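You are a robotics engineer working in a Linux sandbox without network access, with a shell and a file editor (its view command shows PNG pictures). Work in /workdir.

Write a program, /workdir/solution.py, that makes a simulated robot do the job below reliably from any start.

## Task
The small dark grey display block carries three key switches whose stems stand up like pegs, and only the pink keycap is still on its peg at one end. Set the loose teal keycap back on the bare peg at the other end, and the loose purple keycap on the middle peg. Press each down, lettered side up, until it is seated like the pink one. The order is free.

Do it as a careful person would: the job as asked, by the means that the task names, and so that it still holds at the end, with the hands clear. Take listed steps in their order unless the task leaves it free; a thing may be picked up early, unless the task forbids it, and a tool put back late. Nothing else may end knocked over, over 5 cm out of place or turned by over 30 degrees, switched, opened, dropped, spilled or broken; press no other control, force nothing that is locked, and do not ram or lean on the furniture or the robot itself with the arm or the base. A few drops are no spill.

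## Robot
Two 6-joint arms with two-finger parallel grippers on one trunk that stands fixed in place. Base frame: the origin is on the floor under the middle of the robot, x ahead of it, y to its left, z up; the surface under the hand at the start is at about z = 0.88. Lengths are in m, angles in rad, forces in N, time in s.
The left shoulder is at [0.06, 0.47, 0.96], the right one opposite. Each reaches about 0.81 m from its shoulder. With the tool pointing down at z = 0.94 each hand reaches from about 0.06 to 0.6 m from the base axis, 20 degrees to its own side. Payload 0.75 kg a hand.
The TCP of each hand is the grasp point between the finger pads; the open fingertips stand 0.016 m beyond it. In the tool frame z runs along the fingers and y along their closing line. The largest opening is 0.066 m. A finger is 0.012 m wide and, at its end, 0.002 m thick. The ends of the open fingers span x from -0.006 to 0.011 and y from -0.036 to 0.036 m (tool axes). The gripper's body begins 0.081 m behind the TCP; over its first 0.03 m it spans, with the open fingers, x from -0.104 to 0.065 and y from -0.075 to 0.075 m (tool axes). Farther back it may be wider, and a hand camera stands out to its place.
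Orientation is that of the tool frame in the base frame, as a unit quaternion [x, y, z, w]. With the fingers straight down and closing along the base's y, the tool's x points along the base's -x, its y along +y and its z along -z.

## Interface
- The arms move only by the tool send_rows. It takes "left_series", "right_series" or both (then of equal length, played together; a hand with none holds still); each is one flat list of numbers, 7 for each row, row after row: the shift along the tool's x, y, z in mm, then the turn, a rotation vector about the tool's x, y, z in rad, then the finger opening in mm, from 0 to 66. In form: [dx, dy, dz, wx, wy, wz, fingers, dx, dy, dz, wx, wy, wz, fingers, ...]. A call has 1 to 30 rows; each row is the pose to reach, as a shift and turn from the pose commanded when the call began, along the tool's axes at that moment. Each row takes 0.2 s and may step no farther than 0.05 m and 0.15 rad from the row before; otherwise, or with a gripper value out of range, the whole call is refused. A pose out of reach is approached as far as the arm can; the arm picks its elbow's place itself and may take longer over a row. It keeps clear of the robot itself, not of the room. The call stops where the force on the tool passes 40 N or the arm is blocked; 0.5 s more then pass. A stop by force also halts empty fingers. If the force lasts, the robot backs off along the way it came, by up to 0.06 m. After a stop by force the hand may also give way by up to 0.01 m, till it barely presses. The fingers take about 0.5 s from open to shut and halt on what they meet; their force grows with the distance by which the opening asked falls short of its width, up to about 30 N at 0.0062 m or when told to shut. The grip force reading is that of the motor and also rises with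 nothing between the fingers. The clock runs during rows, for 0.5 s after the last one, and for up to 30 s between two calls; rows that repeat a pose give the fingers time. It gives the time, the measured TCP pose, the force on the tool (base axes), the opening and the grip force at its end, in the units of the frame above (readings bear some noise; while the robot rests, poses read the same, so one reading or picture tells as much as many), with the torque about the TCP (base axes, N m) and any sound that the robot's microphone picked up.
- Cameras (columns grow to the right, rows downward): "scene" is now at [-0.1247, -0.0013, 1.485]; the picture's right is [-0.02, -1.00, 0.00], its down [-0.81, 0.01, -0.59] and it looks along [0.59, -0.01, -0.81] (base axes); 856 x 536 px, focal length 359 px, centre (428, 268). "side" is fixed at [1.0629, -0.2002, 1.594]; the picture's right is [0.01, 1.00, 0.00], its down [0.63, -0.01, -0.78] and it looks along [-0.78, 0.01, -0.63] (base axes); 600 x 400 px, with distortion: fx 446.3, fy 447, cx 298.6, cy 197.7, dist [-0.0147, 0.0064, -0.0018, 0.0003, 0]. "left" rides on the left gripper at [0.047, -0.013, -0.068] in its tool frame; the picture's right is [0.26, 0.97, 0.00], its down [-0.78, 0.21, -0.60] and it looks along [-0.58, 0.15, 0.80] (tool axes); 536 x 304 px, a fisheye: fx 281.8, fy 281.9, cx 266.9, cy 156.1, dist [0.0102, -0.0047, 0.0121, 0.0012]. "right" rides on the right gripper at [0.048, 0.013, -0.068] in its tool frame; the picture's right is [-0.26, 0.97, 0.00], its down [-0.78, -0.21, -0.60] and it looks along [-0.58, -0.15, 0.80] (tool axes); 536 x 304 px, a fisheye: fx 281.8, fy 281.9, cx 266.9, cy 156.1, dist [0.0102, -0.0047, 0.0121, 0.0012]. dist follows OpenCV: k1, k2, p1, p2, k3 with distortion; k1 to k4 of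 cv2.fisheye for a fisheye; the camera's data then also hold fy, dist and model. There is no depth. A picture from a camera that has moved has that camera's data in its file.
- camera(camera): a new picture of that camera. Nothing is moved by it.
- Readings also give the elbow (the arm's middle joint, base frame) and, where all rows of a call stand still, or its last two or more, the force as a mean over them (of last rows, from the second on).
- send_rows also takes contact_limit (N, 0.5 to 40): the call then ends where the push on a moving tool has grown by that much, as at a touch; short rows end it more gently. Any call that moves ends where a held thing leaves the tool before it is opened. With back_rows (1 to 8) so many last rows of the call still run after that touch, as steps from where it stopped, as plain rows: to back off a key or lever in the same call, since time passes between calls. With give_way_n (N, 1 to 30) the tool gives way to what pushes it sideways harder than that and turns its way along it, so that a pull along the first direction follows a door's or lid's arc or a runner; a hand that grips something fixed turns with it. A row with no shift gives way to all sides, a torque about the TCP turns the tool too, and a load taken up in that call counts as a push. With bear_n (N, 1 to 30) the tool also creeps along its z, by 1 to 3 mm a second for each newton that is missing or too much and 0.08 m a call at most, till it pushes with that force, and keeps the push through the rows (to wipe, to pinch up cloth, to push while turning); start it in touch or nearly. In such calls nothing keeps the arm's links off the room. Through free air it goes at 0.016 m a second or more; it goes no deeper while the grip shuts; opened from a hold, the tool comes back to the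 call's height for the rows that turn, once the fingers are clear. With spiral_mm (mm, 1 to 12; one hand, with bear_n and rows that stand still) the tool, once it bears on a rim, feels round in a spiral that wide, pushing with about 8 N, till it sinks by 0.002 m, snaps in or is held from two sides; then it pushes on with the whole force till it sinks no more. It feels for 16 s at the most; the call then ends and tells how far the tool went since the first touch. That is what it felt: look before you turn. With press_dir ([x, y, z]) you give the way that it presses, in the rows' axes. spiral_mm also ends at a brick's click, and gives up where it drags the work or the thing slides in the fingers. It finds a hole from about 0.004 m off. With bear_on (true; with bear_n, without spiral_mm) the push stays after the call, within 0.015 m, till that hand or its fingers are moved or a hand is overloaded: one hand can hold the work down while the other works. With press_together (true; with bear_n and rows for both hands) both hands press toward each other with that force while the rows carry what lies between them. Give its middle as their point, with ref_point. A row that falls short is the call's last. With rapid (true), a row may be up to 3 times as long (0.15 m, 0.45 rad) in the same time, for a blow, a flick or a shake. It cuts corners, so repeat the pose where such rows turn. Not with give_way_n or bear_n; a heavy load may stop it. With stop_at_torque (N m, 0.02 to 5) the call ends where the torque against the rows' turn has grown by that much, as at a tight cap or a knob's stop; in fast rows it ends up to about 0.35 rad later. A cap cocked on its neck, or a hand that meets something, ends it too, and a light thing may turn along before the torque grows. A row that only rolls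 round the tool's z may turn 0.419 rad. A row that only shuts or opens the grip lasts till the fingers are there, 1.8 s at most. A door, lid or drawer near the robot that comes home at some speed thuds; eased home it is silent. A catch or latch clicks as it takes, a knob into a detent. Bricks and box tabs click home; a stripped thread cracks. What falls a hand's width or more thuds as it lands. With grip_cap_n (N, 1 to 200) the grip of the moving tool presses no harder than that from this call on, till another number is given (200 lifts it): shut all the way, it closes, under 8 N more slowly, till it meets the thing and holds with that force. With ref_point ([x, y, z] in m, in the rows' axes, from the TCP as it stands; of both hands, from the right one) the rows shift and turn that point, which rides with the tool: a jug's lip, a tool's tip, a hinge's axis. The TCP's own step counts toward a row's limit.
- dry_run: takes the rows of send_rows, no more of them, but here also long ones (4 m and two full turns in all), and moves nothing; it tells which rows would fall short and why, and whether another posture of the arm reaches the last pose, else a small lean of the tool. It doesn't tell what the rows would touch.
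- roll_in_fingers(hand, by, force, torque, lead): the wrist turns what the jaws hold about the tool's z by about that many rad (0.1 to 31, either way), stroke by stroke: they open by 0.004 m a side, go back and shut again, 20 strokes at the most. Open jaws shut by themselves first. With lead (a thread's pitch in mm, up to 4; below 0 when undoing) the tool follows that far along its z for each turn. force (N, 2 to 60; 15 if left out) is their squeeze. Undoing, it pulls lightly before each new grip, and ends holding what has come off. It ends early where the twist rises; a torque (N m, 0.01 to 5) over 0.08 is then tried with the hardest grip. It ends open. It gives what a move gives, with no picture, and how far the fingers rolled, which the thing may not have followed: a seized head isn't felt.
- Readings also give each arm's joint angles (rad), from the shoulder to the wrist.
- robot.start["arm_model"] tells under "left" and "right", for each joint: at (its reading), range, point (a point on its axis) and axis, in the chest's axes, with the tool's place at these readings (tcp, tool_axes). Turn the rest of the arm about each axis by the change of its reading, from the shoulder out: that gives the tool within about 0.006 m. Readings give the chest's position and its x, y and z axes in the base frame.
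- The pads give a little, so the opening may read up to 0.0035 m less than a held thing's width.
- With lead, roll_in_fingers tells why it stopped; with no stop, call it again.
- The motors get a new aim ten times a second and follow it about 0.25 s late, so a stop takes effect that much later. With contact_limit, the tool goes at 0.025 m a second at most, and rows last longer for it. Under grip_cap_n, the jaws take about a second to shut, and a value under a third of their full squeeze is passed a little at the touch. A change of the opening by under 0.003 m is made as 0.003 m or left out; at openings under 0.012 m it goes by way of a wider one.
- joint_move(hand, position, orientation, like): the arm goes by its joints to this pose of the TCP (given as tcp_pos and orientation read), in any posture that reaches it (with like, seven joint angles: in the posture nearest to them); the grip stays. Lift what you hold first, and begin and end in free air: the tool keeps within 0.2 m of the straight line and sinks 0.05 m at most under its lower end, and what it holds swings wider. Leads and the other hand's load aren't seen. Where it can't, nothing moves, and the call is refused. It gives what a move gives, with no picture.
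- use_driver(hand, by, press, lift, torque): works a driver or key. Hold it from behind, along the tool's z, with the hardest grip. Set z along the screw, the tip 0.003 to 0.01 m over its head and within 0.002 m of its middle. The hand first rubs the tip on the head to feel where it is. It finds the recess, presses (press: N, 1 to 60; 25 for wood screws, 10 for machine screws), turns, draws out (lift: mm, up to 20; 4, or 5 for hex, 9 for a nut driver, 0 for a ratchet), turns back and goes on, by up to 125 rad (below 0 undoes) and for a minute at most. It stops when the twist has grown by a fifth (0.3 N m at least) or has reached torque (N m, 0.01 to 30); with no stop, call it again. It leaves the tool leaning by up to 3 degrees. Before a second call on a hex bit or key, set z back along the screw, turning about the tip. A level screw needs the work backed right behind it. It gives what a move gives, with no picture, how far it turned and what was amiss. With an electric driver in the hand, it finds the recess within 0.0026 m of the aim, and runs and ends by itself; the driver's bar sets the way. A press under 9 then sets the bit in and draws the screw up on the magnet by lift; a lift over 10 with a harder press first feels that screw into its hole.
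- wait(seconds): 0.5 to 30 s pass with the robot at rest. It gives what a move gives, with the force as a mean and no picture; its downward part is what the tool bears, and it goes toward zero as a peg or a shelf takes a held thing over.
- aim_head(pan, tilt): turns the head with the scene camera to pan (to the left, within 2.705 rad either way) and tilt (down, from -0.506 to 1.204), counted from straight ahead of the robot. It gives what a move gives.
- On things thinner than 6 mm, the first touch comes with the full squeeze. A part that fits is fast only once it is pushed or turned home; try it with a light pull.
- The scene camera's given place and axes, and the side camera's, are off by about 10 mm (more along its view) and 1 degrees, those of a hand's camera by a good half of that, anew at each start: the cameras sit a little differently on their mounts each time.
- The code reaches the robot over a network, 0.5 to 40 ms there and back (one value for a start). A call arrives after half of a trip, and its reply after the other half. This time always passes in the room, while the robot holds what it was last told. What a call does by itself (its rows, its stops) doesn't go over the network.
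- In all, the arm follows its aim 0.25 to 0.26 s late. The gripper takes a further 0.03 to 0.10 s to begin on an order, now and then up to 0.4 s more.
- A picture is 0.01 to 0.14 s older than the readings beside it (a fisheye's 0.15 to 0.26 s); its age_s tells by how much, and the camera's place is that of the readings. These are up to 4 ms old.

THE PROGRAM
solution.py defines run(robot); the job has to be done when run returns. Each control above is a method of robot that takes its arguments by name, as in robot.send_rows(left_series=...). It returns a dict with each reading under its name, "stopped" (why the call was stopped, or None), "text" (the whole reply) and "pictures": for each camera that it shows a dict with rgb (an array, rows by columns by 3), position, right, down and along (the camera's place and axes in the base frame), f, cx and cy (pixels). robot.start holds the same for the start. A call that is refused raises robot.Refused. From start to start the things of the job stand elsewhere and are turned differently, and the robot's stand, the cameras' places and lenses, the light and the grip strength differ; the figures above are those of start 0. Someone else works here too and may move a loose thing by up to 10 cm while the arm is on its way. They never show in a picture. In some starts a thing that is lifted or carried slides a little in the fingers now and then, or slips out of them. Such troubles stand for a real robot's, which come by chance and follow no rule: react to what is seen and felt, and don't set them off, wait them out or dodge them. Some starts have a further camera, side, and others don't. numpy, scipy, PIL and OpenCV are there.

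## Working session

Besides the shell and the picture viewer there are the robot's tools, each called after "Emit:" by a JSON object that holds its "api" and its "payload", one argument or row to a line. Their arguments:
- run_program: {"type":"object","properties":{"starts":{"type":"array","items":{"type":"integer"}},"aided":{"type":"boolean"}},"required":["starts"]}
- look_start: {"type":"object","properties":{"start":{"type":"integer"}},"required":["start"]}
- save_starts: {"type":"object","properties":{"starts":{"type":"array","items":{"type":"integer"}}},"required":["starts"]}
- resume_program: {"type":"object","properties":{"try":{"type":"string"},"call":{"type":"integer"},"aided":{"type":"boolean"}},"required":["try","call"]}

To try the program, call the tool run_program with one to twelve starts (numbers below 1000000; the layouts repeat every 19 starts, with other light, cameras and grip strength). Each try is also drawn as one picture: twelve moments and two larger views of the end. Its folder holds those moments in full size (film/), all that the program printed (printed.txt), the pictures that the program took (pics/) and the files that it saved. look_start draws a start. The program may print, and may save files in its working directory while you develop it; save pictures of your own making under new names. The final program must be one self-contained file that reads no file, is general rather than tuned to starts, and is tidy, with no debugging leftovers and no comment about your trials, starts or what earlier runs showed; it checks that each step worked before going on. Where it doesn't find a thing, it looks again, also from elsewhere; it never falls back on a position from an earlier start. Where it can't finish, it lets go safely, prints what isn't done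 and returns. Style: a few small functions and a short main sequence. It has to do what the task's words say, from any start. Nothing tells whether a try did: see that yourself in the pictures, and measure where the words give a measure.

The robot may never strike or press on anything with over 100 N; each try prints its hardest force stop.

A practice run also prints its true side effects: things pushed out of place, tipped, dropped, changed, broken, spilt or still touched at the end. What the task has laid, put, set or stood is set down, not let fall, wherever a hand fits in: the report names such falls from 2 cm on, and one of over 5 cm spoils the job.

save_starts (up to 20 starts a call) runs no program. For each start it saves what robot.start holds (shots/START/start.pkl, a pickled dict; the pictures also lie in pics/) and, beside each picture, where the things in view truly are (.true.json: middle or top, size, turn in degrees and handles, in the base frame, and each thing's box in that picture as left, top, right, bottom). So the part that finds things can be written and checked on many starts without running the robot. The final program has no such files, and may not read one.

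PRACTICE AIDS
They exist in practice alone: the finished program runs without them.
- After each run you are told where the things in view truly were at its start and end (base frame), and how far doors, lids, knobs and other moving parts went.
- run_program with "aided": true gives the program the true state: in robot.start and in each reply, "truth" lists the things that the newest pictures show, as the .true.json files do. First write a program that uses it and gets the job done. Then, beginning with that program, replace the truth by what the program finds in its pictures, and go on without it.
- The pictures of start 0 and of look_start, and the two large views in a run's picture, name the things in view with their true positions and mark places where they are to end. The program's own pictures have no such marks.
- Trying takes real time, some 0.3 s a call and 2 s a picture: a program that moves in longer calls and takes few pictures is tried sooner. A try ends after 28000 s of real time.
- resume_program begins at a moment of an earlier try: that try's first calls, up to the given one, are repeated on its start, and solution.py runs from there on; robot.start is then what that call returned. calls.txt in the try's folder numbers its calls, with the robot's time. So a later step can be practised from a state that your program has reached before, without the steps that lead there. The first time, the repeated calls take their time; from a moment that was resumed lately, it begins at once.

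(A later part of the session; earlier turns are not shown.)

View /tmp/m.png

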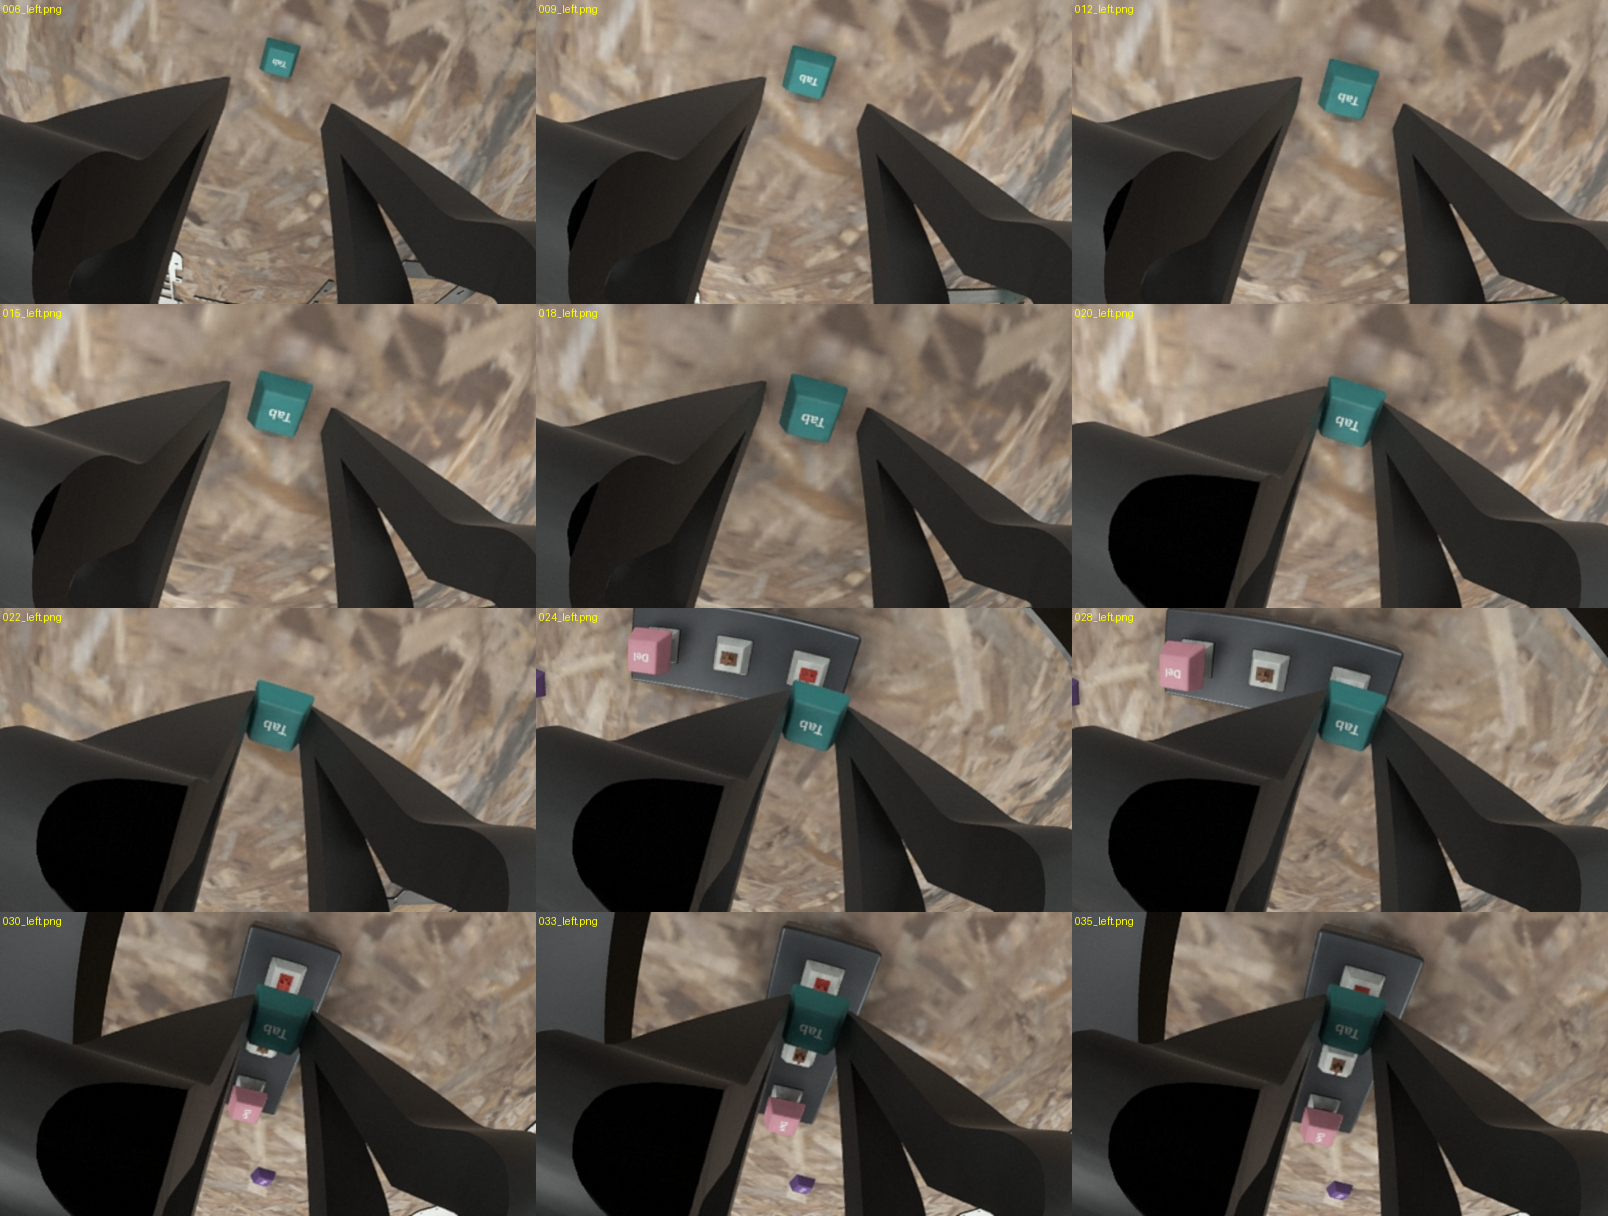

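```bash
cd /workdir; ls; ls dev runs; wc -l dev/*.py; cat dev/vis.py
```

```text
dev
pics
runs
shots
solution.py
start0
dev:
a4.py
a5.py
arm.py
base0.py
build.py
col.py
dbg.py
devlog.py
e1.py
e2.py
e3.py
e4.py
e5.py
find.py
fing.py
fing2.py
geom.py
geom2.py
kin.py
maps.py
mont.py
vis.py
vis0.py
x1.py

runs:
002_start1
003_start1
004_start12
004_start2
004_start3
004_start5
004_start6
004_start8
005_start1
006_start1
007_start1
   15 dev/a4.py
   23 dev/a5.py
  127 dev/arm.py
   35 dev/base0.py
   10 dev/build.py
   24 dev/col.py
    9 dev/dbg.py
   27 dev/devlog.py
   22 dev/e1.py
   19 dev/e2.py
    7 dev/e3.py
   21 dev/e4.py
   18 dev/e5.py
  127 dev/find.py
   59 dev/fing.py
   69 dev/fing2.py
   47 dev/geom.py
   55 dev/geom2.py
   31 dev/kin.py
   17 dev/maps.py
   16 dev/mont.py
  246 dev/vis.py
   84 dev/vis0.py
   35 dev/x1.py
 1143 total
import cv2
import numpy as np
from numpy.linalg import inv, norm
from scipy.spatial.transform import Rotation

MM, DEG = 1e-3, np.pi / 180
BENCH_TINT = (0.14, -0.12)
HUES = {'teal': (180, 30, 0.35), 'purple': (60, 24, 0.35), 'pink': (12, 22, 0.24)}


def pose(R=np.eye(3), t=(0, 0, 0)):
    T = np.eye(4)
    T[:3, :3], T[:3, 3] = R, t
    return T


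def shift(x=0.0, y=0.0, z=0.0):
    return pose(t=(x, y, z))


def turn(x=0.0, y=0.0, z=0.0):
    return pose(Rotation.from_rotvec([x, y, z]).as_matrix())


def from_vector(v):
    return pose(Rotation.from_rotvec(v[3:]).as_matrix(), v[:3])


def to_vector(T):
    return np.r_[T[:3, 3], Rotation.from_matrix(T[:3, :3]).as_rotvec()]


def apply(T, points):
    return np.asarray(points) @ T[:3, :3].T + T[:3, 3]


def unit(v):
    return v / np.maximum(norm(v, axis=-1, keepdims=True), 1e-12)


def ramp(x, none, full):
    return np.clip((x - none) / (full - none), 0, 1)


def sample(image, uv, kind=cv2.INTER_LINEAR):
    flat = uv.reshape(-1, uv.shape[-2], 2).astype(np.float32)
    parts = [cv2.remap(image, f[..., 0], f[..., 1], kind, borderMode=cv2.BORDER_REPLICATE)
             for f in np.array_split(flat, len(flat) // 30000 + 1)]
    return np.concatenate(parts).reshape(uv.shape[:-1] + image.shape[2:])


class Solid:
    """A convex body given by stacked rectangles: (z, x from, x to, y from, y to) in mm."""

    def __init__(self, kind, rings):
        self.kind, top = kind, len(rings) - 1
        self.corners = MM * np.array([[x, y, z] for z, x0, x1, y0, y1 in rings
                                      for x, y in ((x1, y1), (x0, y1), (x0, y0), (x1, y0))])
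        c = self.corners
        faces = [(4 * r + i, 4 * r + (i + 1) % 4, 4 * r + i + 4) for r in range(top) for i in range(4)]
        faces += [(0, 2, 1), (4 * top, 4 * top + 1, 4 * top + 2)]
        self.normals = unit(np.array([np.cross(c[j] - c[i], c[k] - c[i]) for i, j, k in faces]))
        self.normals *= np.sign(np.sum(self.normals * (c[[f[0] for f in faces]] - c.mean(0)), 1))[:, None]
        self.levels = np.sum(self.normals * c[[f[0] for f in faces]], 1)
        self.middles = np.array([c[np.abs(c @ n - d) < 1e-7].mean(0) for n, d in zip(self.normals, self.levels)])
        self.edges = [(4 * r + i, 4 * r + (i + 1) % 4, 4 * r + i - 4 if r else 4 * top,
                       4 * r + i if r < top else 4 * top + 1) for r in range(top + 1) for i in range(4)]
        self.edges += [(4 * r + i, 4 * r + i + 4, 4 * r + i, 4 * r + (i - 1) % 4)
                       for r in range(top) for i in range(4)]

    def hides(self, eye, points, margin=0.7 * MM):
        slope = (points - eye) @ self.normals.T
        t = (self.levels + margin - self.normals @ eye) / np.where(slope == 0, 1e-12, slope)
        enter, leave = np.where(slope < 0, t, -np.inf).max(1), np.where(slope > 0, t, np.inf).min(1)
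        return (enter < leave) & (enter < 1) & (leave > 0)


def tower(kind, x, *levels):
    return Solid(kind, [(z, x - w / 2, x + w / 2, -w / 2, w / 2) for z, w in levels])


def fingers(opening):
    half = opening / MM / 2
    return [Solid('finger', [(15.1, -0.1, 9.5, s * half, s * (half + 1.7)),
                             (-45.0, -22.0, 21.6, s * (half + 6.0), s * (half + 28.0))]) for s in (-1, 1)]


class View:
    """A picture with its lens model."""

    def __init__(self, picture):
        self.image = picture['rgb'].astype(np.float32)
        axes = np.array([picture['right'], picture['down'], picture['along']]).T
        self.pose = pose(Rotation.from_matrix(axes).as_matrix(), picture['position'])
        self.focal = np.array([picture['f'], picture.get('fy', picture['f'])])
        self.centre = np.array([picture['cx'], picture['cy']])
        self.fisheye = picture['dist'] if picture.get('model') == 'fisheye' else None
        self.blockers = []
        logs = np.log(cv2.GaussianBlur(self.image, (0, 0), 0.7) + 5)
        tint, light = logs[..., [0, 2]] - logs[..., [1]], logs.mean(2)
        warmth = tint[..., 0] - tint[..., 1]
        lit = light > np.percentile(light, 50)
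        bench = lit & (warmth > np.percentile(warmth[lit], 30))
        cast = np.median(tint[bench], 0) - BENCH_TINT
        self.tint = (tint - cast) @ np.array([1, 1j])
        self.warmth = (self.image[..., [0, 2]] @ (np.exp(-cast) * [1, -1])).astype(np.float32)
        self.light = light - np.median(light[bench])
        self.maps = {}

    def map(self, name):
        """How much each pixel looks like a cap's colour, the dark block, a pale housing or the bench."""
        if name not in self.maps:
            warmth = (self.tint * np.exp(40j * DEG)).real
            if name in HUES:
                hue, width, least = HUES[name]
                off = np.abs(np.angle(self.tint * np.exp(-1j * hue * DEG))) / DEG
                m = ramp(off, width, width - 10) * ramp(np.abs(self.tint), 0.6 * least, least) * ramp(self.light, -1.7, -1.4)
            elif name == 'grey':
                m = ramp(warmth, 0.10, 0.02) * ramp(np.abs(self.tint), 0.35, 0.25)
            elif name == 'pale':
                m = ramp(np.abs(self.tint), 0.2, 0.1) * ramp(self.light, -0.35, 0.05)
            else:
                m = ramp(warmth, 0.03, 0.12)
            self.maps[name] = m.astype(np.float32)
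        return self.maps[name]

    def bend(self, angle):
        if self.fisheye is None:
            return np.tan(np.minimum(angle, 1.5))
        return angle * np.polyval([*self.fisheye[::-1], 1], angle ** 2)

    def project(self, points):
        angle = np.arctan2(norm(points[..., :2], axis=-1, keepdims=True), points[..., 2:])
        return unit(points[..., :2]) * self.bend(angle) * self.focal + self.centre

    def ray(self, uv):
        m = (np.asarray(uv) - self.centre) / self.focal
        angles = np.linspace(0, 1.4, 700)
        angle = np.interp(norm(m, axis=-1, keepdims=True), self.bend(angles), angles)
        return np.concatenate([unit(m) * np.sin(angle), np.cos(angle)], -1)

    def shows(self, points):
        """Which of these points (camera frame) lie in the picture and behind nothing known."""
        uv = self.project(points)
        seen = (uv > 3).all(-1) & (uv < np.array(self.image.shape[1::-1]) - 4).all(-1)
        for T, solid in self.blockers:
            seen &= ~solid.hides(inv(T)[:3, 3], apply(inv(T), points))
        return seen


def outline(view, T, solids, inner):
    """Points on the visible edges: per edge its solid, points, direction and the side that is outside."""
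    eye, found = inv(T)[:3, 3], []
    for solid in solids:
        if solid.kind == 'stem':
            continue
        front = solid.normals @ eye > solid.levels
        for number, (i, j, f, g) in enumerate(solid.edges):
            rim = front[f] != front[g]
            if not (rim or (inner and front[f] and solid.kind != 'block')) or (solid.kind == 'block' and number < 4):
                continue
            a, b = solid.corners[i], solid.corners[j]
            ends = view.project(apply(T, [a, b]))
            length = norm(ends[1] - ends[0])
            if length < 7:
                continue
            t = np.linspace(2.5 / length, 1 - 2.5 / length, int((length - 5) / 2) + 1)
            points = a + t[:, None] * (b - a)
            seen = view.shows(apply(T, points))
            for other in solids:
                if other is not solid and other.kind != 'block':
                    seen &= ~other.hides(eye, points)
            middle = view.project(apply(T, np.array([(a + b) / 2, solid.middles[f], solid.middles[g],
                                                     solid.corners.mean(0)])))
            across = (middle[1:] - middle[0]) @ unit((ends[1] - ends[0])[::-1] * [-1, 1])
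            if seen.sum() > 1 and (rim or np.abs(across[:2]).min() > 1.6):
                found.append((solid, points[seen], unit(b - a), -np.sign(across[2]) * rim, number, t[seen]))
    return found


def find_edge(view, T, points, direction, reach, polarity, image):
    """Where a straight edge truly lies in the picture: points, normals, contrast."""
    uv = view.project(apply(T, points))
    along = unit(view.project(apply(T, points + 0.1 * MM * direction)) - uv)
    normal = along[:, ::-1] * [-1, 1]
    offsets = np.arange(-reach - 1.75, reach + 1.76, 0.25)
    grid = uv[:, None] + offsets[:, None] * normal[:, None]
    profile = sum(sample(image, grid + w * along[:, None], cv2.INTER_CUBIC) for w in (-0.5, 0.5)) / 2
    profile = profile.reshape(len(uv), len(offsets), -1)
    slope, offsets = profile[:, 6:] - profile[:, :-6], offsets[3:-3]
    strength = norm(slope, axis=2)
    if polarity:
        strength *= slope.sum(2) * polarity > 0
    rows, last = np.arange(len(uv)), len(offsets) - 1
    ends = np.arange(4, last - 3, 1 + int(reach > 2))
    a, b = [e.ravel() for e in np.meshgrid(ends, ends)]
    near = np.abs(a - b) <= 2 + 0.6 * norm(uv[-1] - uv[0])
    lines = np.round(a[near, None] + (b - a)[near, None] * np.linspace(0, 1, len(uv))).astype(int)
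    line = lines[np.argmax((np.sqrt(strength[rows, lines]) * np.exp(-0.2 * (offsets[lines] / reach) ** 2)).sum(1))]
    window = np.abs(np.arange(last + 1) - line[:, None]) <= 3
    k = np.argmax(strength * window, 1).clip(1, last - 1)
    before, peak, after = strength[rows, k - 1], strength[rows, k], strength[rows, k + 1]
    fine = 0.125 * (before - after) / np.minimum(before - 2 * peak + after, -1e-6)
    peak = peak * (peak >= before) * (peak >= after)
    return uv + (offsets[k] + fine.clip(-0.25, 0.25))[:, None] * normal, normal, peak


def adjust(view, T, prior, spread, points, targets, normals, weights, scale):
    """Robust least squares of a pose on edge points, held by a prior pose."""
    x = to_vector(inv(prior) @ T)

    def errors(x):
        return np.sum((view.project(apply(prior @ from_vector(x), points)) - targets) * normals, 1)

    for _ in range(5):
        e = errors(x)
        J = np.array([(errors(x + d) - e) / 1e-6 for d in 1e-6 * np.eye(6)]).T
        w = weights / (1 + (e / scale) ** 2) / max(scale, 0.6) ** 2
        H = J.T @ (w[:, None] * J) + np.diag(spread ** -2.0)
        x = x - np.linalg.solve(H, J.T @ (w * e) + x / spread ** 2)
    return prior @ from_vector(x), errors(x), H


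POLARITY = {'block': 1, 'housing': -1}


def observe(view, T, solids, reach, image=None):
    parts = []
    for solid, points, direction, outside, number, t in outline(view, T, solids, reach <= 2):
        polarity = outside * (POLARITY.get(solid.kind, 0) if image is None else -1)
        source = image if image is not None else view.warmth if solid.kind == 'block' else view.image
        uv, normal, peak = find_edge(view, T, points, direction, reach, polarity, source)
        weight = peak ** 2 / (peak ** 2 + 12 ** 2) * (0.5 if solid.kind == 'block' else 1)
        parts.append((points, uv, normal, weight, np.full(len(t), solids.index(solid)), np.full(len(t), number), t))
    return [np.concatenate(p) for p in zip(*parts)]


def fit(view, T, solids, spread, reaches, image=None, prior=None):
    """Refines the pose T (body to camera) on the body's edges; gives it with the share of edge points that agree."""
    prior = T if prior is None else prior
    for reach in reaches:
        seen = observe(view, T, solids, reach, image)
        if not seen or len(seen[0]) < 12:
            return T, 0.0
        T, errors, H = adjust(view, T, prior, np.asarray(spread), *seen[:4], max(0.35, reach / 4))
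    return T, np.mean((np.abs(errors) < 0.7) & (seen[3] > 0.1))
```

```bash
cd /workdir; cat dev/find.py; cat dev/arm.py; cat dev/x1.py; cat dev/build.py dev/devlog.py dev/dbg.py dev/mont.py
```

```text
from vis import *  # dev

BENCH = 0.88
PEGS = {'teal': -32, 'purple': 0, 'pink': 32}
SEAT_HEIGHT, CAP_HEIGHT = 26.9, 8.85
CAP = tower('cap', 0, (0, 17.65), (CAP_HEIGHT, 12.7))
TIPS = np.array([4.7, 0, 15.1]) * MM


def seat(colour):
    return shift(PEGS[colour] * MM, 0, SEAT_HEIGHT * MM)


def block_solids(capped):
    solids = [Solid('block', [(0, -49.6, 49.6, -19.6, 19.6), (15.4, -49.6, 49.6, -19.6, 19.6)])]
    for colour, x in PEGS.items():
        solids.append(tower('housing', x, (16.85, 14.9), (22.5, 10.7)))
        solids.append(tower('cap', x, (SEAT_HEIGHT, 17.65), (SEAT_HEIGHT + CAP_HEIGHT, 12.7)) if colour in capped
                      else tower('stem', x, (22.5, 6), (26.2, 4)))
    return solids


def finger_edges(opening):
    """Lines along the outline of both fingertips (tool frame): points, direction, side that is outside."""
    lines = []
    for s in (-1, 1):
        y = s * opening / MM / 2
        for start, step, outside in (((9.5, y, 15.2), (-9.6, 0, -0.3), s), ((-0.1, y - s * 0.1, 14.9), (-8, s * 2.2, -22), s),
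                                     ((9.5, y + s * 1.7, 15.2), (4.4, s * 9.6, -22), -s)):
            lines.append((MM * (start + np.linspace(0.12, 0.88, 14)[:, None] * step), unit(np.array(step)), outside))
    return lines


def find_fingers(view, T, opening):
    """The true pose of the tool in its camera's frame, from the outline of the open fingers."""
    lines = finger_edges(opening)
    points = np.vstack([p for p, _, _ in lines])
    outward = np.vstack([s * unit(view.project(apply(T, p + MM * d)) - view.project(apply(T, p)))[:, ::-1] * [-1, 1]
                         for p, d, s in lines])
    steps = np.arange(-21, 21.1, 1.5) * MM
    moves = np.stack(np.meshgrid(steps, steps, steps), -1).reshape(-1, 3)
    uv, light = view.project(apply(T, points[::2]) + moves[:, None]), cv2.GaussianBlur(view.light, (0, 0), 1.5)
    contrast = sample(light, uv + 3 * outward[::2]) - sample(light, uv - 3 * outward[::2])
    prior = T = shift(*moves[np.argmax(contrast.clip(-0.6, 0.6).mean(1))]) @ T
    for reach in (5, 3, 2, 2):
        found = [find_edge(view, T, p, d, reach, s, view.image) for p, d, s in lines]
        uv, normals, peak = [np.concatenate(part) for part in zip(*found)]
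        T, errors, _ = adjust(view, T, prior, np.r_[[5 * MM] * 3, [0.3 * DEG] * 3], points, uv, normals,
                              1.0 * (peak > 15), reach / 4)
    return T, np.mean((np.abs(errors) < 0.8) & (peak > 15))


def blobs(view, colour, height):
    """Cap-sized patches of a colour: their rays' points at that height (base frame), areas over the expected, masks."""
    count, labels, stats, centres = cv2.connectedComponentsWithStats((view.map(colour) > 0.5).astype(np.uint8))
    found = []
    for k in range(1, count):
        ray = view.pose[:3, :3] @ view.ray(centres[k])
        if ray[2] < -0.2 and stats[k, 4] > 8:
            distance = (height - view.pose[2, 3]) / ray[2]
            size = stats[k, 4] / (view.focal[0] * 17 * MM / distance) ** 2
            point = view.pose[:3, 3] + distance * ray
            if 0.15 < size < 2.2 and 0.15 < point[0] < 0.68 and abs(point[1]) < 0.42:
                found.append((point, size, labels == k))
    return sorted(found, key=lambda blob: abs(np.log(blob[1])))


def block_marks(capped):
    """Points on and about the block, by what they should look like."""
    top = [(x, y, 15.4) for x in range(-46, 47, 4) for y in (-16, -12, 12, 16)]
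    top += [(x, y, 15.4) for x in (-46, -16, 16, 46) for y in range(-8, 9, 4)]
    around = [(x, y, 12) for x in range(-48, 49, 6) for y in (-25, 25)] + [(x, y, 12) for x in (-55, 55) for y in range(-18, 19, 6)]
    marks = [('grey', 2, top), ('bench', 1, around)]
    for colour, x in PEGS.items():
        ring = [(x + a, b) for a in (-4.5, 0, 4.5) for b in (-4.5, 0, 4.5) if a or b]
        marks.append((colour, 1, [(*p, 35.7) for p in ring]) if colour in capped else ('pale', 0.5, [(*p, 22.5) for p in ring]))
    return [(name, weight, MM * np.array(points)) for name, weight, points in marks]


def best_block(view, poses, capped):
    """Of these poses (base frame) the one at which the picture looks most like the block, and how much so."""
    poses, solids = inv(view.pose) @ np.array(poses), block_solids(capped)[1:]
    middle, score, total = poses[len(poses) // 2], 0, 0
    for name, weight, points in block_marks(capped):
        cloud = np.einsum('nij,kj->nki', poses[:, :3, :3], points) + poses[:, None, :3, 3]
        seen = view.shows(cloud.reshape(-1, 3)).reshape(cloud.shape[:2])
        score += weight * np.where(seen, sample(view.map(name), view.project(cloud)), 0.45).mean(1)
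        total += weight
    return view.pose @ poses[np.argmax(score)], score.max() / total


def spot_block(view, capped):
    """The block's rough pose from its pink cap, wherever it is in the picture."""
    options = [best_block(view, [shift(*point) @ turn(z=yaw) @ shift(0, 0, -4.5 * MM) @ inv(seat('pink'))
                                 for yaw in np.arange(0, 360, 3) * DEG], capped)
               for point, _, _ in blobs(view, 'pink', BENCH + 31.4 * MM)[:8]]
    return max(options, key=lambda option: option[1], default=(None, 0))


def track_block(view, guess, capped, wide):
    """The block's fine pose near a guess, and the share of its edges that agree."""
    for step in ((6, 2) if wide else (1,)):
        moves = np.arange(-3, 4) * step
        guess, _ = best_block(view, [guess @ shift(x * MM, y * MM, z * MM) @ turn(z=a * DEG) for x in moves for y in moves
                                     for z in moves[1::2] for a in moves[1::2]], capped)
    T, agree = fit(view, inv(view.pose) @ guess, block_solids(capped), np.r_[[10 * MM] * 3, [4 * DEG] * 3], (6, 4, 3, 2, 1.5))
    return view.pose @ T, agree


def patch(view, colour, mask):
    """A blob as a smooth filled picture."""
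    filled = np.zeros(mask.shape, np.uint8)
    cv2.fillConvexPoly(filled, cv2.convexHull(cv2.findNonZero(mask.astype(np.uint8))), 100)
    return cv2.GaussianBlur(filled.astype(np.float32), (0, 0), 1.2)


def fit_loose_cap(view, colour, level):
    """Pose of a cap that lies on the bench (turned as 'level' is, but for its yaw), and how well its edges agree."""
    options = []
    for point, _, mask in blobs(view, colour, level[2, 3] + 4 * MM)[:2]:
        image = patch(view, colour, mask)
        for yaw in (0, 22, 45, -22):
            T = inv(view.pose) @ pose(level[:3, :3], point) @ turn(z=yaw * DEG) @ shift(z=-4 * MM)
            T, _ = fit(view, T, [CAP], np.r_[[15 * MM] * 3, 1 * DEG, 1 * DEG, 20 * DEG], (6, 3), image)
            T, agree = fit(view, T, [CAP], np.r_[[10 * MM] * 3, 2 * DEG, 2 * DEG, 10 * DEG], (2.5, 2, 1.5))
            options.append((view.pose @ T, agree))
    return max(options, key=lambda option: option[1], default=(None, 0))
from find import *  # dev

JOINTS = [0, 1, 3, 4, 5, 6]
PLAY = np.array([3, 15, 6, 3, 5, 4]) * 1e-3
SIDE = np.array([1, 1, 1, 1, -1, 1])


def upright(yaw):
    """Fingers down; at yaw 0 the camera is on the side of the trunk."""
    return turn(z=yaw) @ turn(y=np.pi)


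def heading(T):
    return np.arctan2(T[1, 0], T[0, 0])


class Arm:
    """One arm with its camera. Poses are those of the tool, as the motors read them."""

    def __init__(self, robot, side):
        self.robot, self.side, self.grip = robot, side, 66
        model, start = robot.start['arm_model'][side], robot.start
        chest = pose(np.array(start['chest axes']).T, start['chest position'])
        self.zero = np.array(model['at'])[JOINTS]
        self.limits = np.array(model['range'])[JOINTS].T
        self.points = apply(chest, model['point'])[JOINTS]
        self.axes = unit(np.array(model['axis'])[JOINTS] @ chest[:3, :3].T)
        self.home = chest @ pose(Rotation.from_matrix(np.array(model['tool_axes']).T).as_matrix(), model['tcp'])
        self.read(start)
        self.aim, self.bias = self.tool, PLAY * SIDE - [0, 0.011, 0, 0, 0, 0]
        self.given_mount = self.mount = inv(self.tool) @ View(start['pictures'][side]).pose

    def read(self, reply):
        self.reply = reply
        self.tool = pose(Rotation.from_quat(reply[self.side + '_orientation']).as_matrix(), reply[self.side + '_tcp_pos'])
        self.joints = self.solve(self.tool, np.array(reply[self.side + '_joint angles'])[JOINTS])
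        self.opening = reply[self.side + '_opening']

    def forward(self, joints):
        """The tool's pose at these joint angles, and its Jacobian."""
        T, axes, points = np.eye(4), [], []
        for R, axis, point in zip(Rotation.from_rotvec(self.axes * (joints - self.zero)[:, None]).as_matrix(), self.axes, self.points):
            axes.append(T[:3, :3] @ axis)
            points.append(apply(T, point))
            T = T @ pose(R, point - R @ point)
        T = T @ self.home
        return T, np.hstack([np.cross(axes, T[:3, 3] - np.array(points)), axes]).T

    def solve(self, goal, joints=None):
        """The joint angles that come nearest to this pose."""
        if joints is None:
            out = goal[:3, 3] - self.points[1]
            swing = np.arctan2(out[1], out[0])
            roll = (heading(goal) - swing) % (2 * np.pi) - np.pi
            joints = np.array([swing * self.axes[0, 2], 0.6, 1.0, 0, 1.5, roll * np.sign(self.axes[5, 2])])
        for _ in range(40):
            T, J = self.forward(joints)
            error = np.r_[goal[:3, 3] - T[:3, 3], Rotation.from_matrix(goal[:3, :3] @ T[:3, :3].T).as_rotvec()]
            if np.abs(error).max() < 1e-6:
                break
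            step = np.linalg.solve(J.T @ J + 1e-5 * np.eye(6), J.T @ error)
            joints = joints + step * min(1, 0.3 / np.abs(step).max())
        return joints

    def send(self, poses, **options):
        """Commands these poses, one row each."""
        for k in range(0, len(poses), 30):
            rows = [[*v[:3] / MM, *v[3:], self.grip] for v in (to_vector(inv(self.aim) @ T) for T in poses[k:k + 30])]
            self.read(self.robot.send_rows(**{self.side + '_series': np.ravel(rows).tolist()}, **options))
            self.aim = poses[k:k + 30][-1]
            note('send', self, options=options)  # dev
            if self.reply['stopped']:
                self.aim = self.tool
                return False
        return True

    def path(self, start, end, step=25 * MM):
        """Poses between two sets of joint angles: the tool goes straight and turns as the joints do."""
        a, b = self.forward(start)[0], self.forward(end)[0]
        count = int(max(norm(b[:3, 3] - a[:3, 3]) / step, np.abs(end - start).sum() / 0.14)) + 1
        return [pose(self.forward(start + t * (end - start))[0][:3, :3], a[:3, 3] + t * (b[:3, 3] - a[:3, 3]))
                for t in np.arange(1, count + 1) / count]

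    def commanded(self):
        return self.solve(self.aim, self.joints)

    def move(self, goal):
        """Goes straight to a pose, within some millimetres."""
        joints = self.solve(goal)
        lead = self.bias - PLAY * SIDE + PLAY * np.clip((joints - self.joints) / 0.01, -1, 1)
        return self.send(self.path(self.commanded(), joints + lead))

    def settle(self, goal, within=0.4 * MM, tries=5):
        """Comes to a pose with each joint from the same side, and again with the miss allowed for, till it is there."""
        joints = self.solve(goal)
        for _ in range(tries):
            aim = joints + self.bias
            back, there, rest = aim - SIDE * (2 * PLAY + 0.012), aim, aim - SIDE * PLAY
            rows = self.path(self.commanded(), back) + [self.forward(q)[0] for q in (back, (back + there) / 2, there, there, rest)]
            if not self.send(rows):
                return False
            self.bias = self.bias + 0.7 * (joints - self.joints)
            miss = self.tool[:3, 3] - goal[:3, 3]
            note('settle', self, miss=miss / MM, turn=to_vector(inv(goal) @ self.tool)[3:] / DEG, bias=self.bias * 1000)  # dev
            if norm(miss[:2]) < within and abs(miss[2]) < within + 1.2 * MM:
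                break
        return True

    def set_grip(self, opening, **options):
        self.grip = opening
        self.send([self.aim] * 3, **options)

    def look(self):
        view = View(self.robot.camera(camera=self.side)['pictures'][self.side])
        self.tool = view.pose @ inv(self.given_mount)
        view.pose = self.tool @ self.mount
        view.blockers = [(inv(self.mount), finger) for finger in fingers(self.opening)]
        note('look', self, view=view)  # dev
        return view

    def calibrate(self):
        """Finds where the camera truly sits on the hand."""
        T, agree = find_fingers(self.look(), inv(self.given_mount), self.opening)
        note('calibrate', self, agree=agree, off=(inv(T) - self.given_mount)[:3, 3] / MM)  # dev
        if agree > 0.7:
            self.mount = inv(T)
        return agree > 0.7
def truth(reply):
    T=reply['truth']
    b=[t for t in T if t['name']=='keycap display block'][0]
    caps=sorted([t for t in T if t['name']=='keycap' and t['centre'][2]<0.89],key=lambda t:t['centre'][1])
    P=lambda t:shift(*t['centre'][:2],BENCH)@turn(z=t['yaw']*DEG)
    return P(b),{'teal':P(caps[-1]),'purple':P(caps[0])}
def square(T,yaw):
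    return T@turn(z=np.round(((yaw-heading(T)))/(np.pi/2))*np.pi/2)
def lower(arm,dz):
    J=arm.forward(arm.joints)[1]; q=arm.commanded()
    e=np.zeros(6); e[1]=1
    goal=q+e*(arm.joints[1]+arm.bias[1]-q[1]+dz/-J[2,1])
    arm.send(arm.path(q,goal,4*MM)+[arm.forward(goal)[0]])
def run(robot):
    block,caps=truth(robot.start)
    left,right=Arm(robot,'left'),Arm(robot,'right')
    right.move(shift(.33,-.33,1.05)@upright(0))
    arm=left; arm.calibrate()
    cap=square(caps['teal'],0); GR=turn(y=np.pi)@shift(*-TIPS)
    arm.move(cap@shift(z=.06)@GR); arm.set_grip(32)
    for h in (.025,.012,.012):
        v=arm.look(); T,agree=fit_loose_cap(v,'teal',cap); cap=square(T,0); note('cap',arm,T=cap,agree=agree,v=to_vector(cap)[:3]/MM,r=to_vector(cap)[3:]/DEG)
        arm.settle(cap@shift(z=h)@GR,1*MM)
    arm.settle(cap@shift(z=.004)@GR,1*MM)
    arm.look()
    lower(arm,.008); 
    v=arm.look(); T,agree=fit_loose_cap(v,'teal',cap); cap=square(T,0); held=inv(arm.tool)@cap
    note('cap',arm,T=cap,agree=agree,v=to_vector(GR@held)[:3]/MM,r=to_vector(GR@held)[3:]/DEG)
    arm.set_grip(0); arm.look()
    arm.move(shift(z=.045)@arm.tool); arm.look()
    for yaw in (0,-90):
        s=square(block@seat('teal'),yaw*DEG)
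        arm.move(s@shift(z=.025)@inv(held)); arm.look()
        arm.settle(s@shift(z=.014)@inv(held),1*MM); arm.look()
    arm.settle(s@shift(z=.008)@inv(held),1*MM); arm.look()
import sys
dev = sys.argv[1] == 'dev'
out = []
for f in sys.argv[2:]:
    for l in open('/workdir/dev/' + f + '.py'):
        if l.rstrip().endswith('# dev') and (not dev or l.startswith('from ')): continue
        out.append(l)
    out.append('\n')
if dev: out.append(open('/workdir/dev/devlog.py').read())
open('/workdir/solution.py', 'w').write(''.join(out))
import pickle as _pickle, time as _time
_LOG = []
def note(tag, arm=None, **k):
    e = dict(tag=tag, **k)
    if arm is not None:
        e.update(side=arm.side, tool=arm.tool.copy(), aim=arm.aim.copy(), mount=arm.mount.copy(), opening=arm.opening, joints=arm.joints.copy(),
                 reply={a: b for a, b in arm.reply.items() if a not in ('pictures', 'truth')})
    if 'view' in e:
        v = e['view']
        e['view'] = dict(rgb=v.image.astype('uint8'), pose=v.pose.copy(), focal=v.focal, centre=v.centre, fisheye=v.fisheye)
    _LOG.append(e)
    show = {a: (np.round(b, 2).tolist() if isinstance(b, (np.ndarray, float)) else b) for a, b in k.items() if a not in ('view', 'truth') and not (isinstance(b, np.ndarray) and b.shape == (4, 4))}
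    line = '%d %s' % (len(_LOG) - 1, tag)
    if tag == 'send':
        r, s = arm.reply, arm.side
        line += ' %s t%.1f p%s lag%s F%s op%.1f g%s %s' % (s[0], r['clock'], np.round(arm.tool[:3, 3] * 1000, 1).tolist(), np.round((arm.tool - arm.aim)[:3, 3] * 1000, 1).tolist(), r[s + '_ft_force'], arm.opening * 1000, r[s + '_gripper_force'], r['stopped'] or '')
        extra = {a: b for a, b in r.items() if not a.startswith(('left', 'right', 'chest', 'head')) and a not in ('pictures', 'truth', 'text', 'clock', 'stopped')}
        show = {**show['options'], **extra}
    with open('log.txt', 'a') as f: f.write(line + ' ' + (str(show).replace("'", '') if show else '') + '\n')
def _save():
    _pickle.dump(_LOG, open('log.pkl', 'wb'))
_run = run
def run(robot):
    try:
        _run(robot)
    finally:
        _save()
from vis import *
def draw(view,T,solids,scale=3,img=None,col=(255,255,0)):
    if img is None: img=cv2.resize(view.image.astype(np.uint8),None,fx=scale,fy=scale,interpolation=cv2.INTER_CUBIC)
    for e in outline(view,T,solids,True):
        for p in (view.project(apply(T,e[1]))+0.5)*scale-0.5: cv2.circle(img,tuple(np.round(p*16).astype(int)),12,col,-1,cv2.LINE_AA,4)
    return img
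def grid(ims,cols,out='/tmp/m.png'):
    ims=list(ims)+[np.zeros_like(ims[0])]*(-len(ims)%cols)
    cv2.imwrite(out,np.vstack([np.hstack(ims[i:i+cols]) for i in range(0,len(ims),cols)])[...,::-1])
import sys
from PIL import Image, ImageDraw
def mont(files,out,cols=3,scale=1,crop=None):
    ims=[Image.open(f).convert('RGB') for f in files]
    if crop: ims=[i.crop(crop) for i in ims]
    w=int(max(i.width for i in ims)*scale); h=int(max(i.height for i in ims)*scale)
    W=Image.new('RGB',(w*cols,h*((len(ims)+cols-1)//cols)))
    for k,i in enumerate(ims):
        i=i.resize((int(i.width*scale),int(i.height*scale)),Image.BICUBIC)
        ImageDraw.Draw(i).text((3,3),files[k].split('/')[-1],fill=(255,255,0))
        W.paste(i,((k%cols)*w,(k//cols)*h))
    W.save(out)
if __name__=='__main__':
    a=sys.argv
    crop=tuple(map(int,a[3].split(','))) if a[3]!='-' else None
    mont(a[4:],'/tmp/m.png',int(a[1]),float(a[2]),crop)
```

```bash
cd /workdir; cat runs/007_start1/log.txt | cut -c1-200; ls runs/007_start1 runs/007_start1/pics; cat runs/007_start1/calls.txt | tail -30 | cut -c1-150; cat shots/1/pics/*scene*.true.json | head -c 2500
```

```text
0 send r t4.6 p[329.0, -330.5, 1053.6] lag[1.0, 1.5, -2.5] F[11.9, 7.6, 5.4] op65.9 g0.1  
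1 look 
2 calibrate {agree: 1.0, off: [-6.05, -0.1, 5.05]}
3 send l t7.1 p[403.1, 151.3, 956.9] lag[-4.4, 2.0, 1.9] F[-14.1, 11.4, -2.6] op65.9 g0.1  
4 send l t8.4 p[404.4, 149.8, 955.7] lag[-3.1, 0.5, 0.7] F[-14.2, 11.9, -2.7] op32.0 g0.1  
5 look 
6 cap {agree: 0.95, v: [402.7, 153.03, 879.18], r: [1.73, 1.09, 0.95]}
7 send l t10.3 p[408.1, 151.2, 921.7] lag[-0.4, -0.4, -2.7] F[0.2, 0.3, 0.1] op32.0 g0.1  
8 settle {miss: [-0.07, -0.7, 2.53], turn: [0.36, 0.06, 0.04], bias: [3.71, 6.36, 8.3, -0.74, -7.18, 6.06]}
9 send l t12.0 p[408.0, 152.2, 920.5] lag[-0.5, 0.1, -2.1] F[-7.0, 6.4, -3.1] op32.0 g0.1  
10 settle {miss: [-0.17, 0.3, 1.33], turn: [0.01, -0.06, 0.15], bias: [3.7, 8.45, 8.07, -0.35, -8.41, 7.75]}
11 look 
12 cap {agree: 0.91, v: [401.55, 152.07, 879.23], r: [2.44, 1.33, 0.72]}
13 send l t14.0 p[406.6, 150.6, 906.5] lag[-0.8, -0.3, -2.2] F[-4.2, 4.4, -1.2] op32.0 g0.2  
14 settle {miss: [-0.28, -0.38, 0.31], turn: [0.15, -0.18, -0.2], bias: [2.92, 10.52, 5.44, -0.16, -4.97, 4.45]}
15 look 
16 cap {agree: 0.95, v: [401.29, 151.38, 879.62], r: [2.39, 1.03, 0.7]}
17 send l t15.9 p[406.1, 150.7, 906.3] lag[-1.1, 0.2, -2.6] F[-4.6, 5.6, -2.6] op32.0 g0.1  
18 settle {miss: [-0.38, 0.39, -0.31], turn: [-0.25, 0.11, 0.24], bias: [2.44, 9.49, 6.3, 1.09, -7.88, 6.56]}
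19 send l t17.6 p[406.4, 150.1, 898.4] lag[-1.0, -0.4, -2.7] F[-3.6, 4.6, -2.0] op32.0 g0.1  
20 settle {miss: [0.06, -0.54, -0.22], turn: [0.22, 0.12, -0.21], bias: [3.14, 8.86, 6.87, -1.94, -7.06, 5.5]}
21 look 
22 send l t19.2 p[406.6, 150.8, 894.7] lag[0.8, -1.2, 8.8] F[-8.2, 7.8, 6.2] op31.8 g0.0  
23 look 
24 cap {agree: 0.93, v: [-0.54, -0.62, -0.09], r: [0.08, -0.47, 0.26]}
25 send l t20.8 p[406.0, 149.3, 894.7] lag[0.2, -2.7, 8.8] F[-7.6, 6.2, 5.1] op16.3 g31.9  
26 look 
27 send l t21.9 p[405.6, 150.1, 934.7] lag[-2.0, 0.7, -16.2] F[-0.8, 2.4, -8.1] op16.3 g32.0  
28 look 
29 send l t23.9 p[318.7, 94.7, 944.5] lag[1.7, 1.1, -10.2] F[11.3, -16.5, 2.2] op16.3 g32.1  
30 look 
31 send l t25.7 p[318.9, 94.8, 936.6] lag[-0.0, 0.5, -2.0] F[0.5, 0.9, -0.5] op16.3 g31.9  
32 settle {miss: [0.86, 0.76, 0.55], turn: [-0.21, -0.36, 0.07], bias: [2.65, 9.19, 7.69, 3.35, -8.71, 4.51]}
33 send l t27.4 p[317.8, 94.0, 936.2] lag[-0.5, 0.2, -2.0] F[-2.3, 2.6, -0.9] op16.3 g32.0  
34 settle {miss: [-0.24, -0.04, 0.15], turn: [0.23, -0.09, 0.08], bias: [2.34, 11.51, 4.4, 3.26, -4.73, 5.16]}
35 look 
36 send l t30.6 p[315.2, 87.6, 945.4] lag[0.7, 1.3, 1.4] F[-9.8, 14.8, -3.4] op16.3 g32.3  
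37 look 
38 send l t32.4 p[315.0, 86.5, 936.5] lag[0.0, -0.5, -1.6] F[2.8, -5.4, 2.7] op16.3 g31.5  
39 settle {miss: [0.47, -0.76, 0.45], turn: [-0.14, 0.18, -0.13], bias: [1.25, 8.79, 9.81, 5.76, -8.75, 1.86]}
40 look 
41 send l t34.1 p[314.0, 86.7, 929.7] lag[-0.7, -0.8, -2.1] F[-1.7, -1.0, -0.3] op16.3 g31.5  
42 settle {miss: [-0.53, -0.56, -0.35], turn: [0.05, -0.13, -0.13], bias: [0.62, 8.97, 8.69, 4.54, -6.57, -0.02]}
43 look 
runs/007_start1:
calls.txt
film
film.png
log.pkl
log.txt
pics
printed.txt
solution.py

runs/007_start1/pics:
000_left.json
000_left.png
000_right.json
000_right.png
000_scene.json
000_scene.png
000_side.json
000_side.png
002_left.json
002_left.png
006_left.json
006_left.png
009_left.json
009_left.png
012_left.json
012_left.png
015_left.json
015_left.png
018_left.json
018_left.png
020_left.json
020_left.png
022_left.json
022_left.png
024_left.json
024_left.png
028_left.json
028_left.png
030_left.json
030_left.png
033_left.json
033_left.png
035_left.json
035_left.png
1 4.6 s send_rows
2 4.6 s camera
3 7.1 s send_rows
4 8.4 s send_rows
5 8.4 s camera
6 10.3 s send_rows
7 12.0 s send_rows
8 12.1 s camera
9 14.0 s send_rows
10 14.0 s camera
11 15.9 s send_rows
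12 17.6 s send_rows
13 17.6 s camera
14 19.2 s send_rows
15 19.2 s camera
16 20.8 s send_rows
17 20.8 s camera
18 21.9 s send_rows
19 21.9 s camera
20 23.9 s send_rows
21 23.9 s camera
22 25.7 s send_rows
23 27.4 s send_rows
24 27.4 s camera
25 30.6 s send_rows
26 30.6 s camera
27 32.4 s send_rows
28 32.4 s camera
29 34.1 s send_rows
30 34.1 s camera
{"time_s": 0.0, "things": [{"name": "keycap display block", "centre": [0.319, 0.061, 0.893], "size": [0.1, 0.04, 0.026], "yaw": -79.0, "tilt": 0, "foot_top_z": [0.88, 0.906], "box": [286, 306, 351, 349]}, {"name": "keycap", "centre": [0.325, 0.03, 0.911], "size": [0.018, 0.018, 0.009], "yaw": -79.0, "tilt": 0, "foot_top_z": [0.907, 0.916], "box": [329, 306, 342, 319]}, {"name": "keycap", "centre": [0.38, -0.07, 0.884], "size": [0.018, 0.018, 0.009], "yaw": -90.0, "tilt": 0, "foot_top_z": [0.88, 0.889], "box": [384, 281, 395, 291]}, {"name": "keycap", "centre": [0.4, 0.15, 0.884], "size": [0.018, 0.018, 0.009], "yaw": -90.0, "tilt": 0, "foot_top_z": [0.88, 0.889], "box": [260, 295, 270, 307]}, {"name": "divider strip", "centre": [0.65, 0.193, 0.881], "size": [0.136, 0.129, 0.003], "yaw": -91.0, "tilt": 0, "foot_top_z": [0.88, 0.883], "box": [212, 197, 277, 240]}, {"name": "red test key", "centre": [0.55, -0.386, 0.915], "handles": [[0.55, -0.386, 0.921]], "moves": "slides", "axis": [0.0, 0.0, -1.0], "now": -0.0, "shut_open": [0.0, 0.004], "box": [514, 187, 524, 193]}]}
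```

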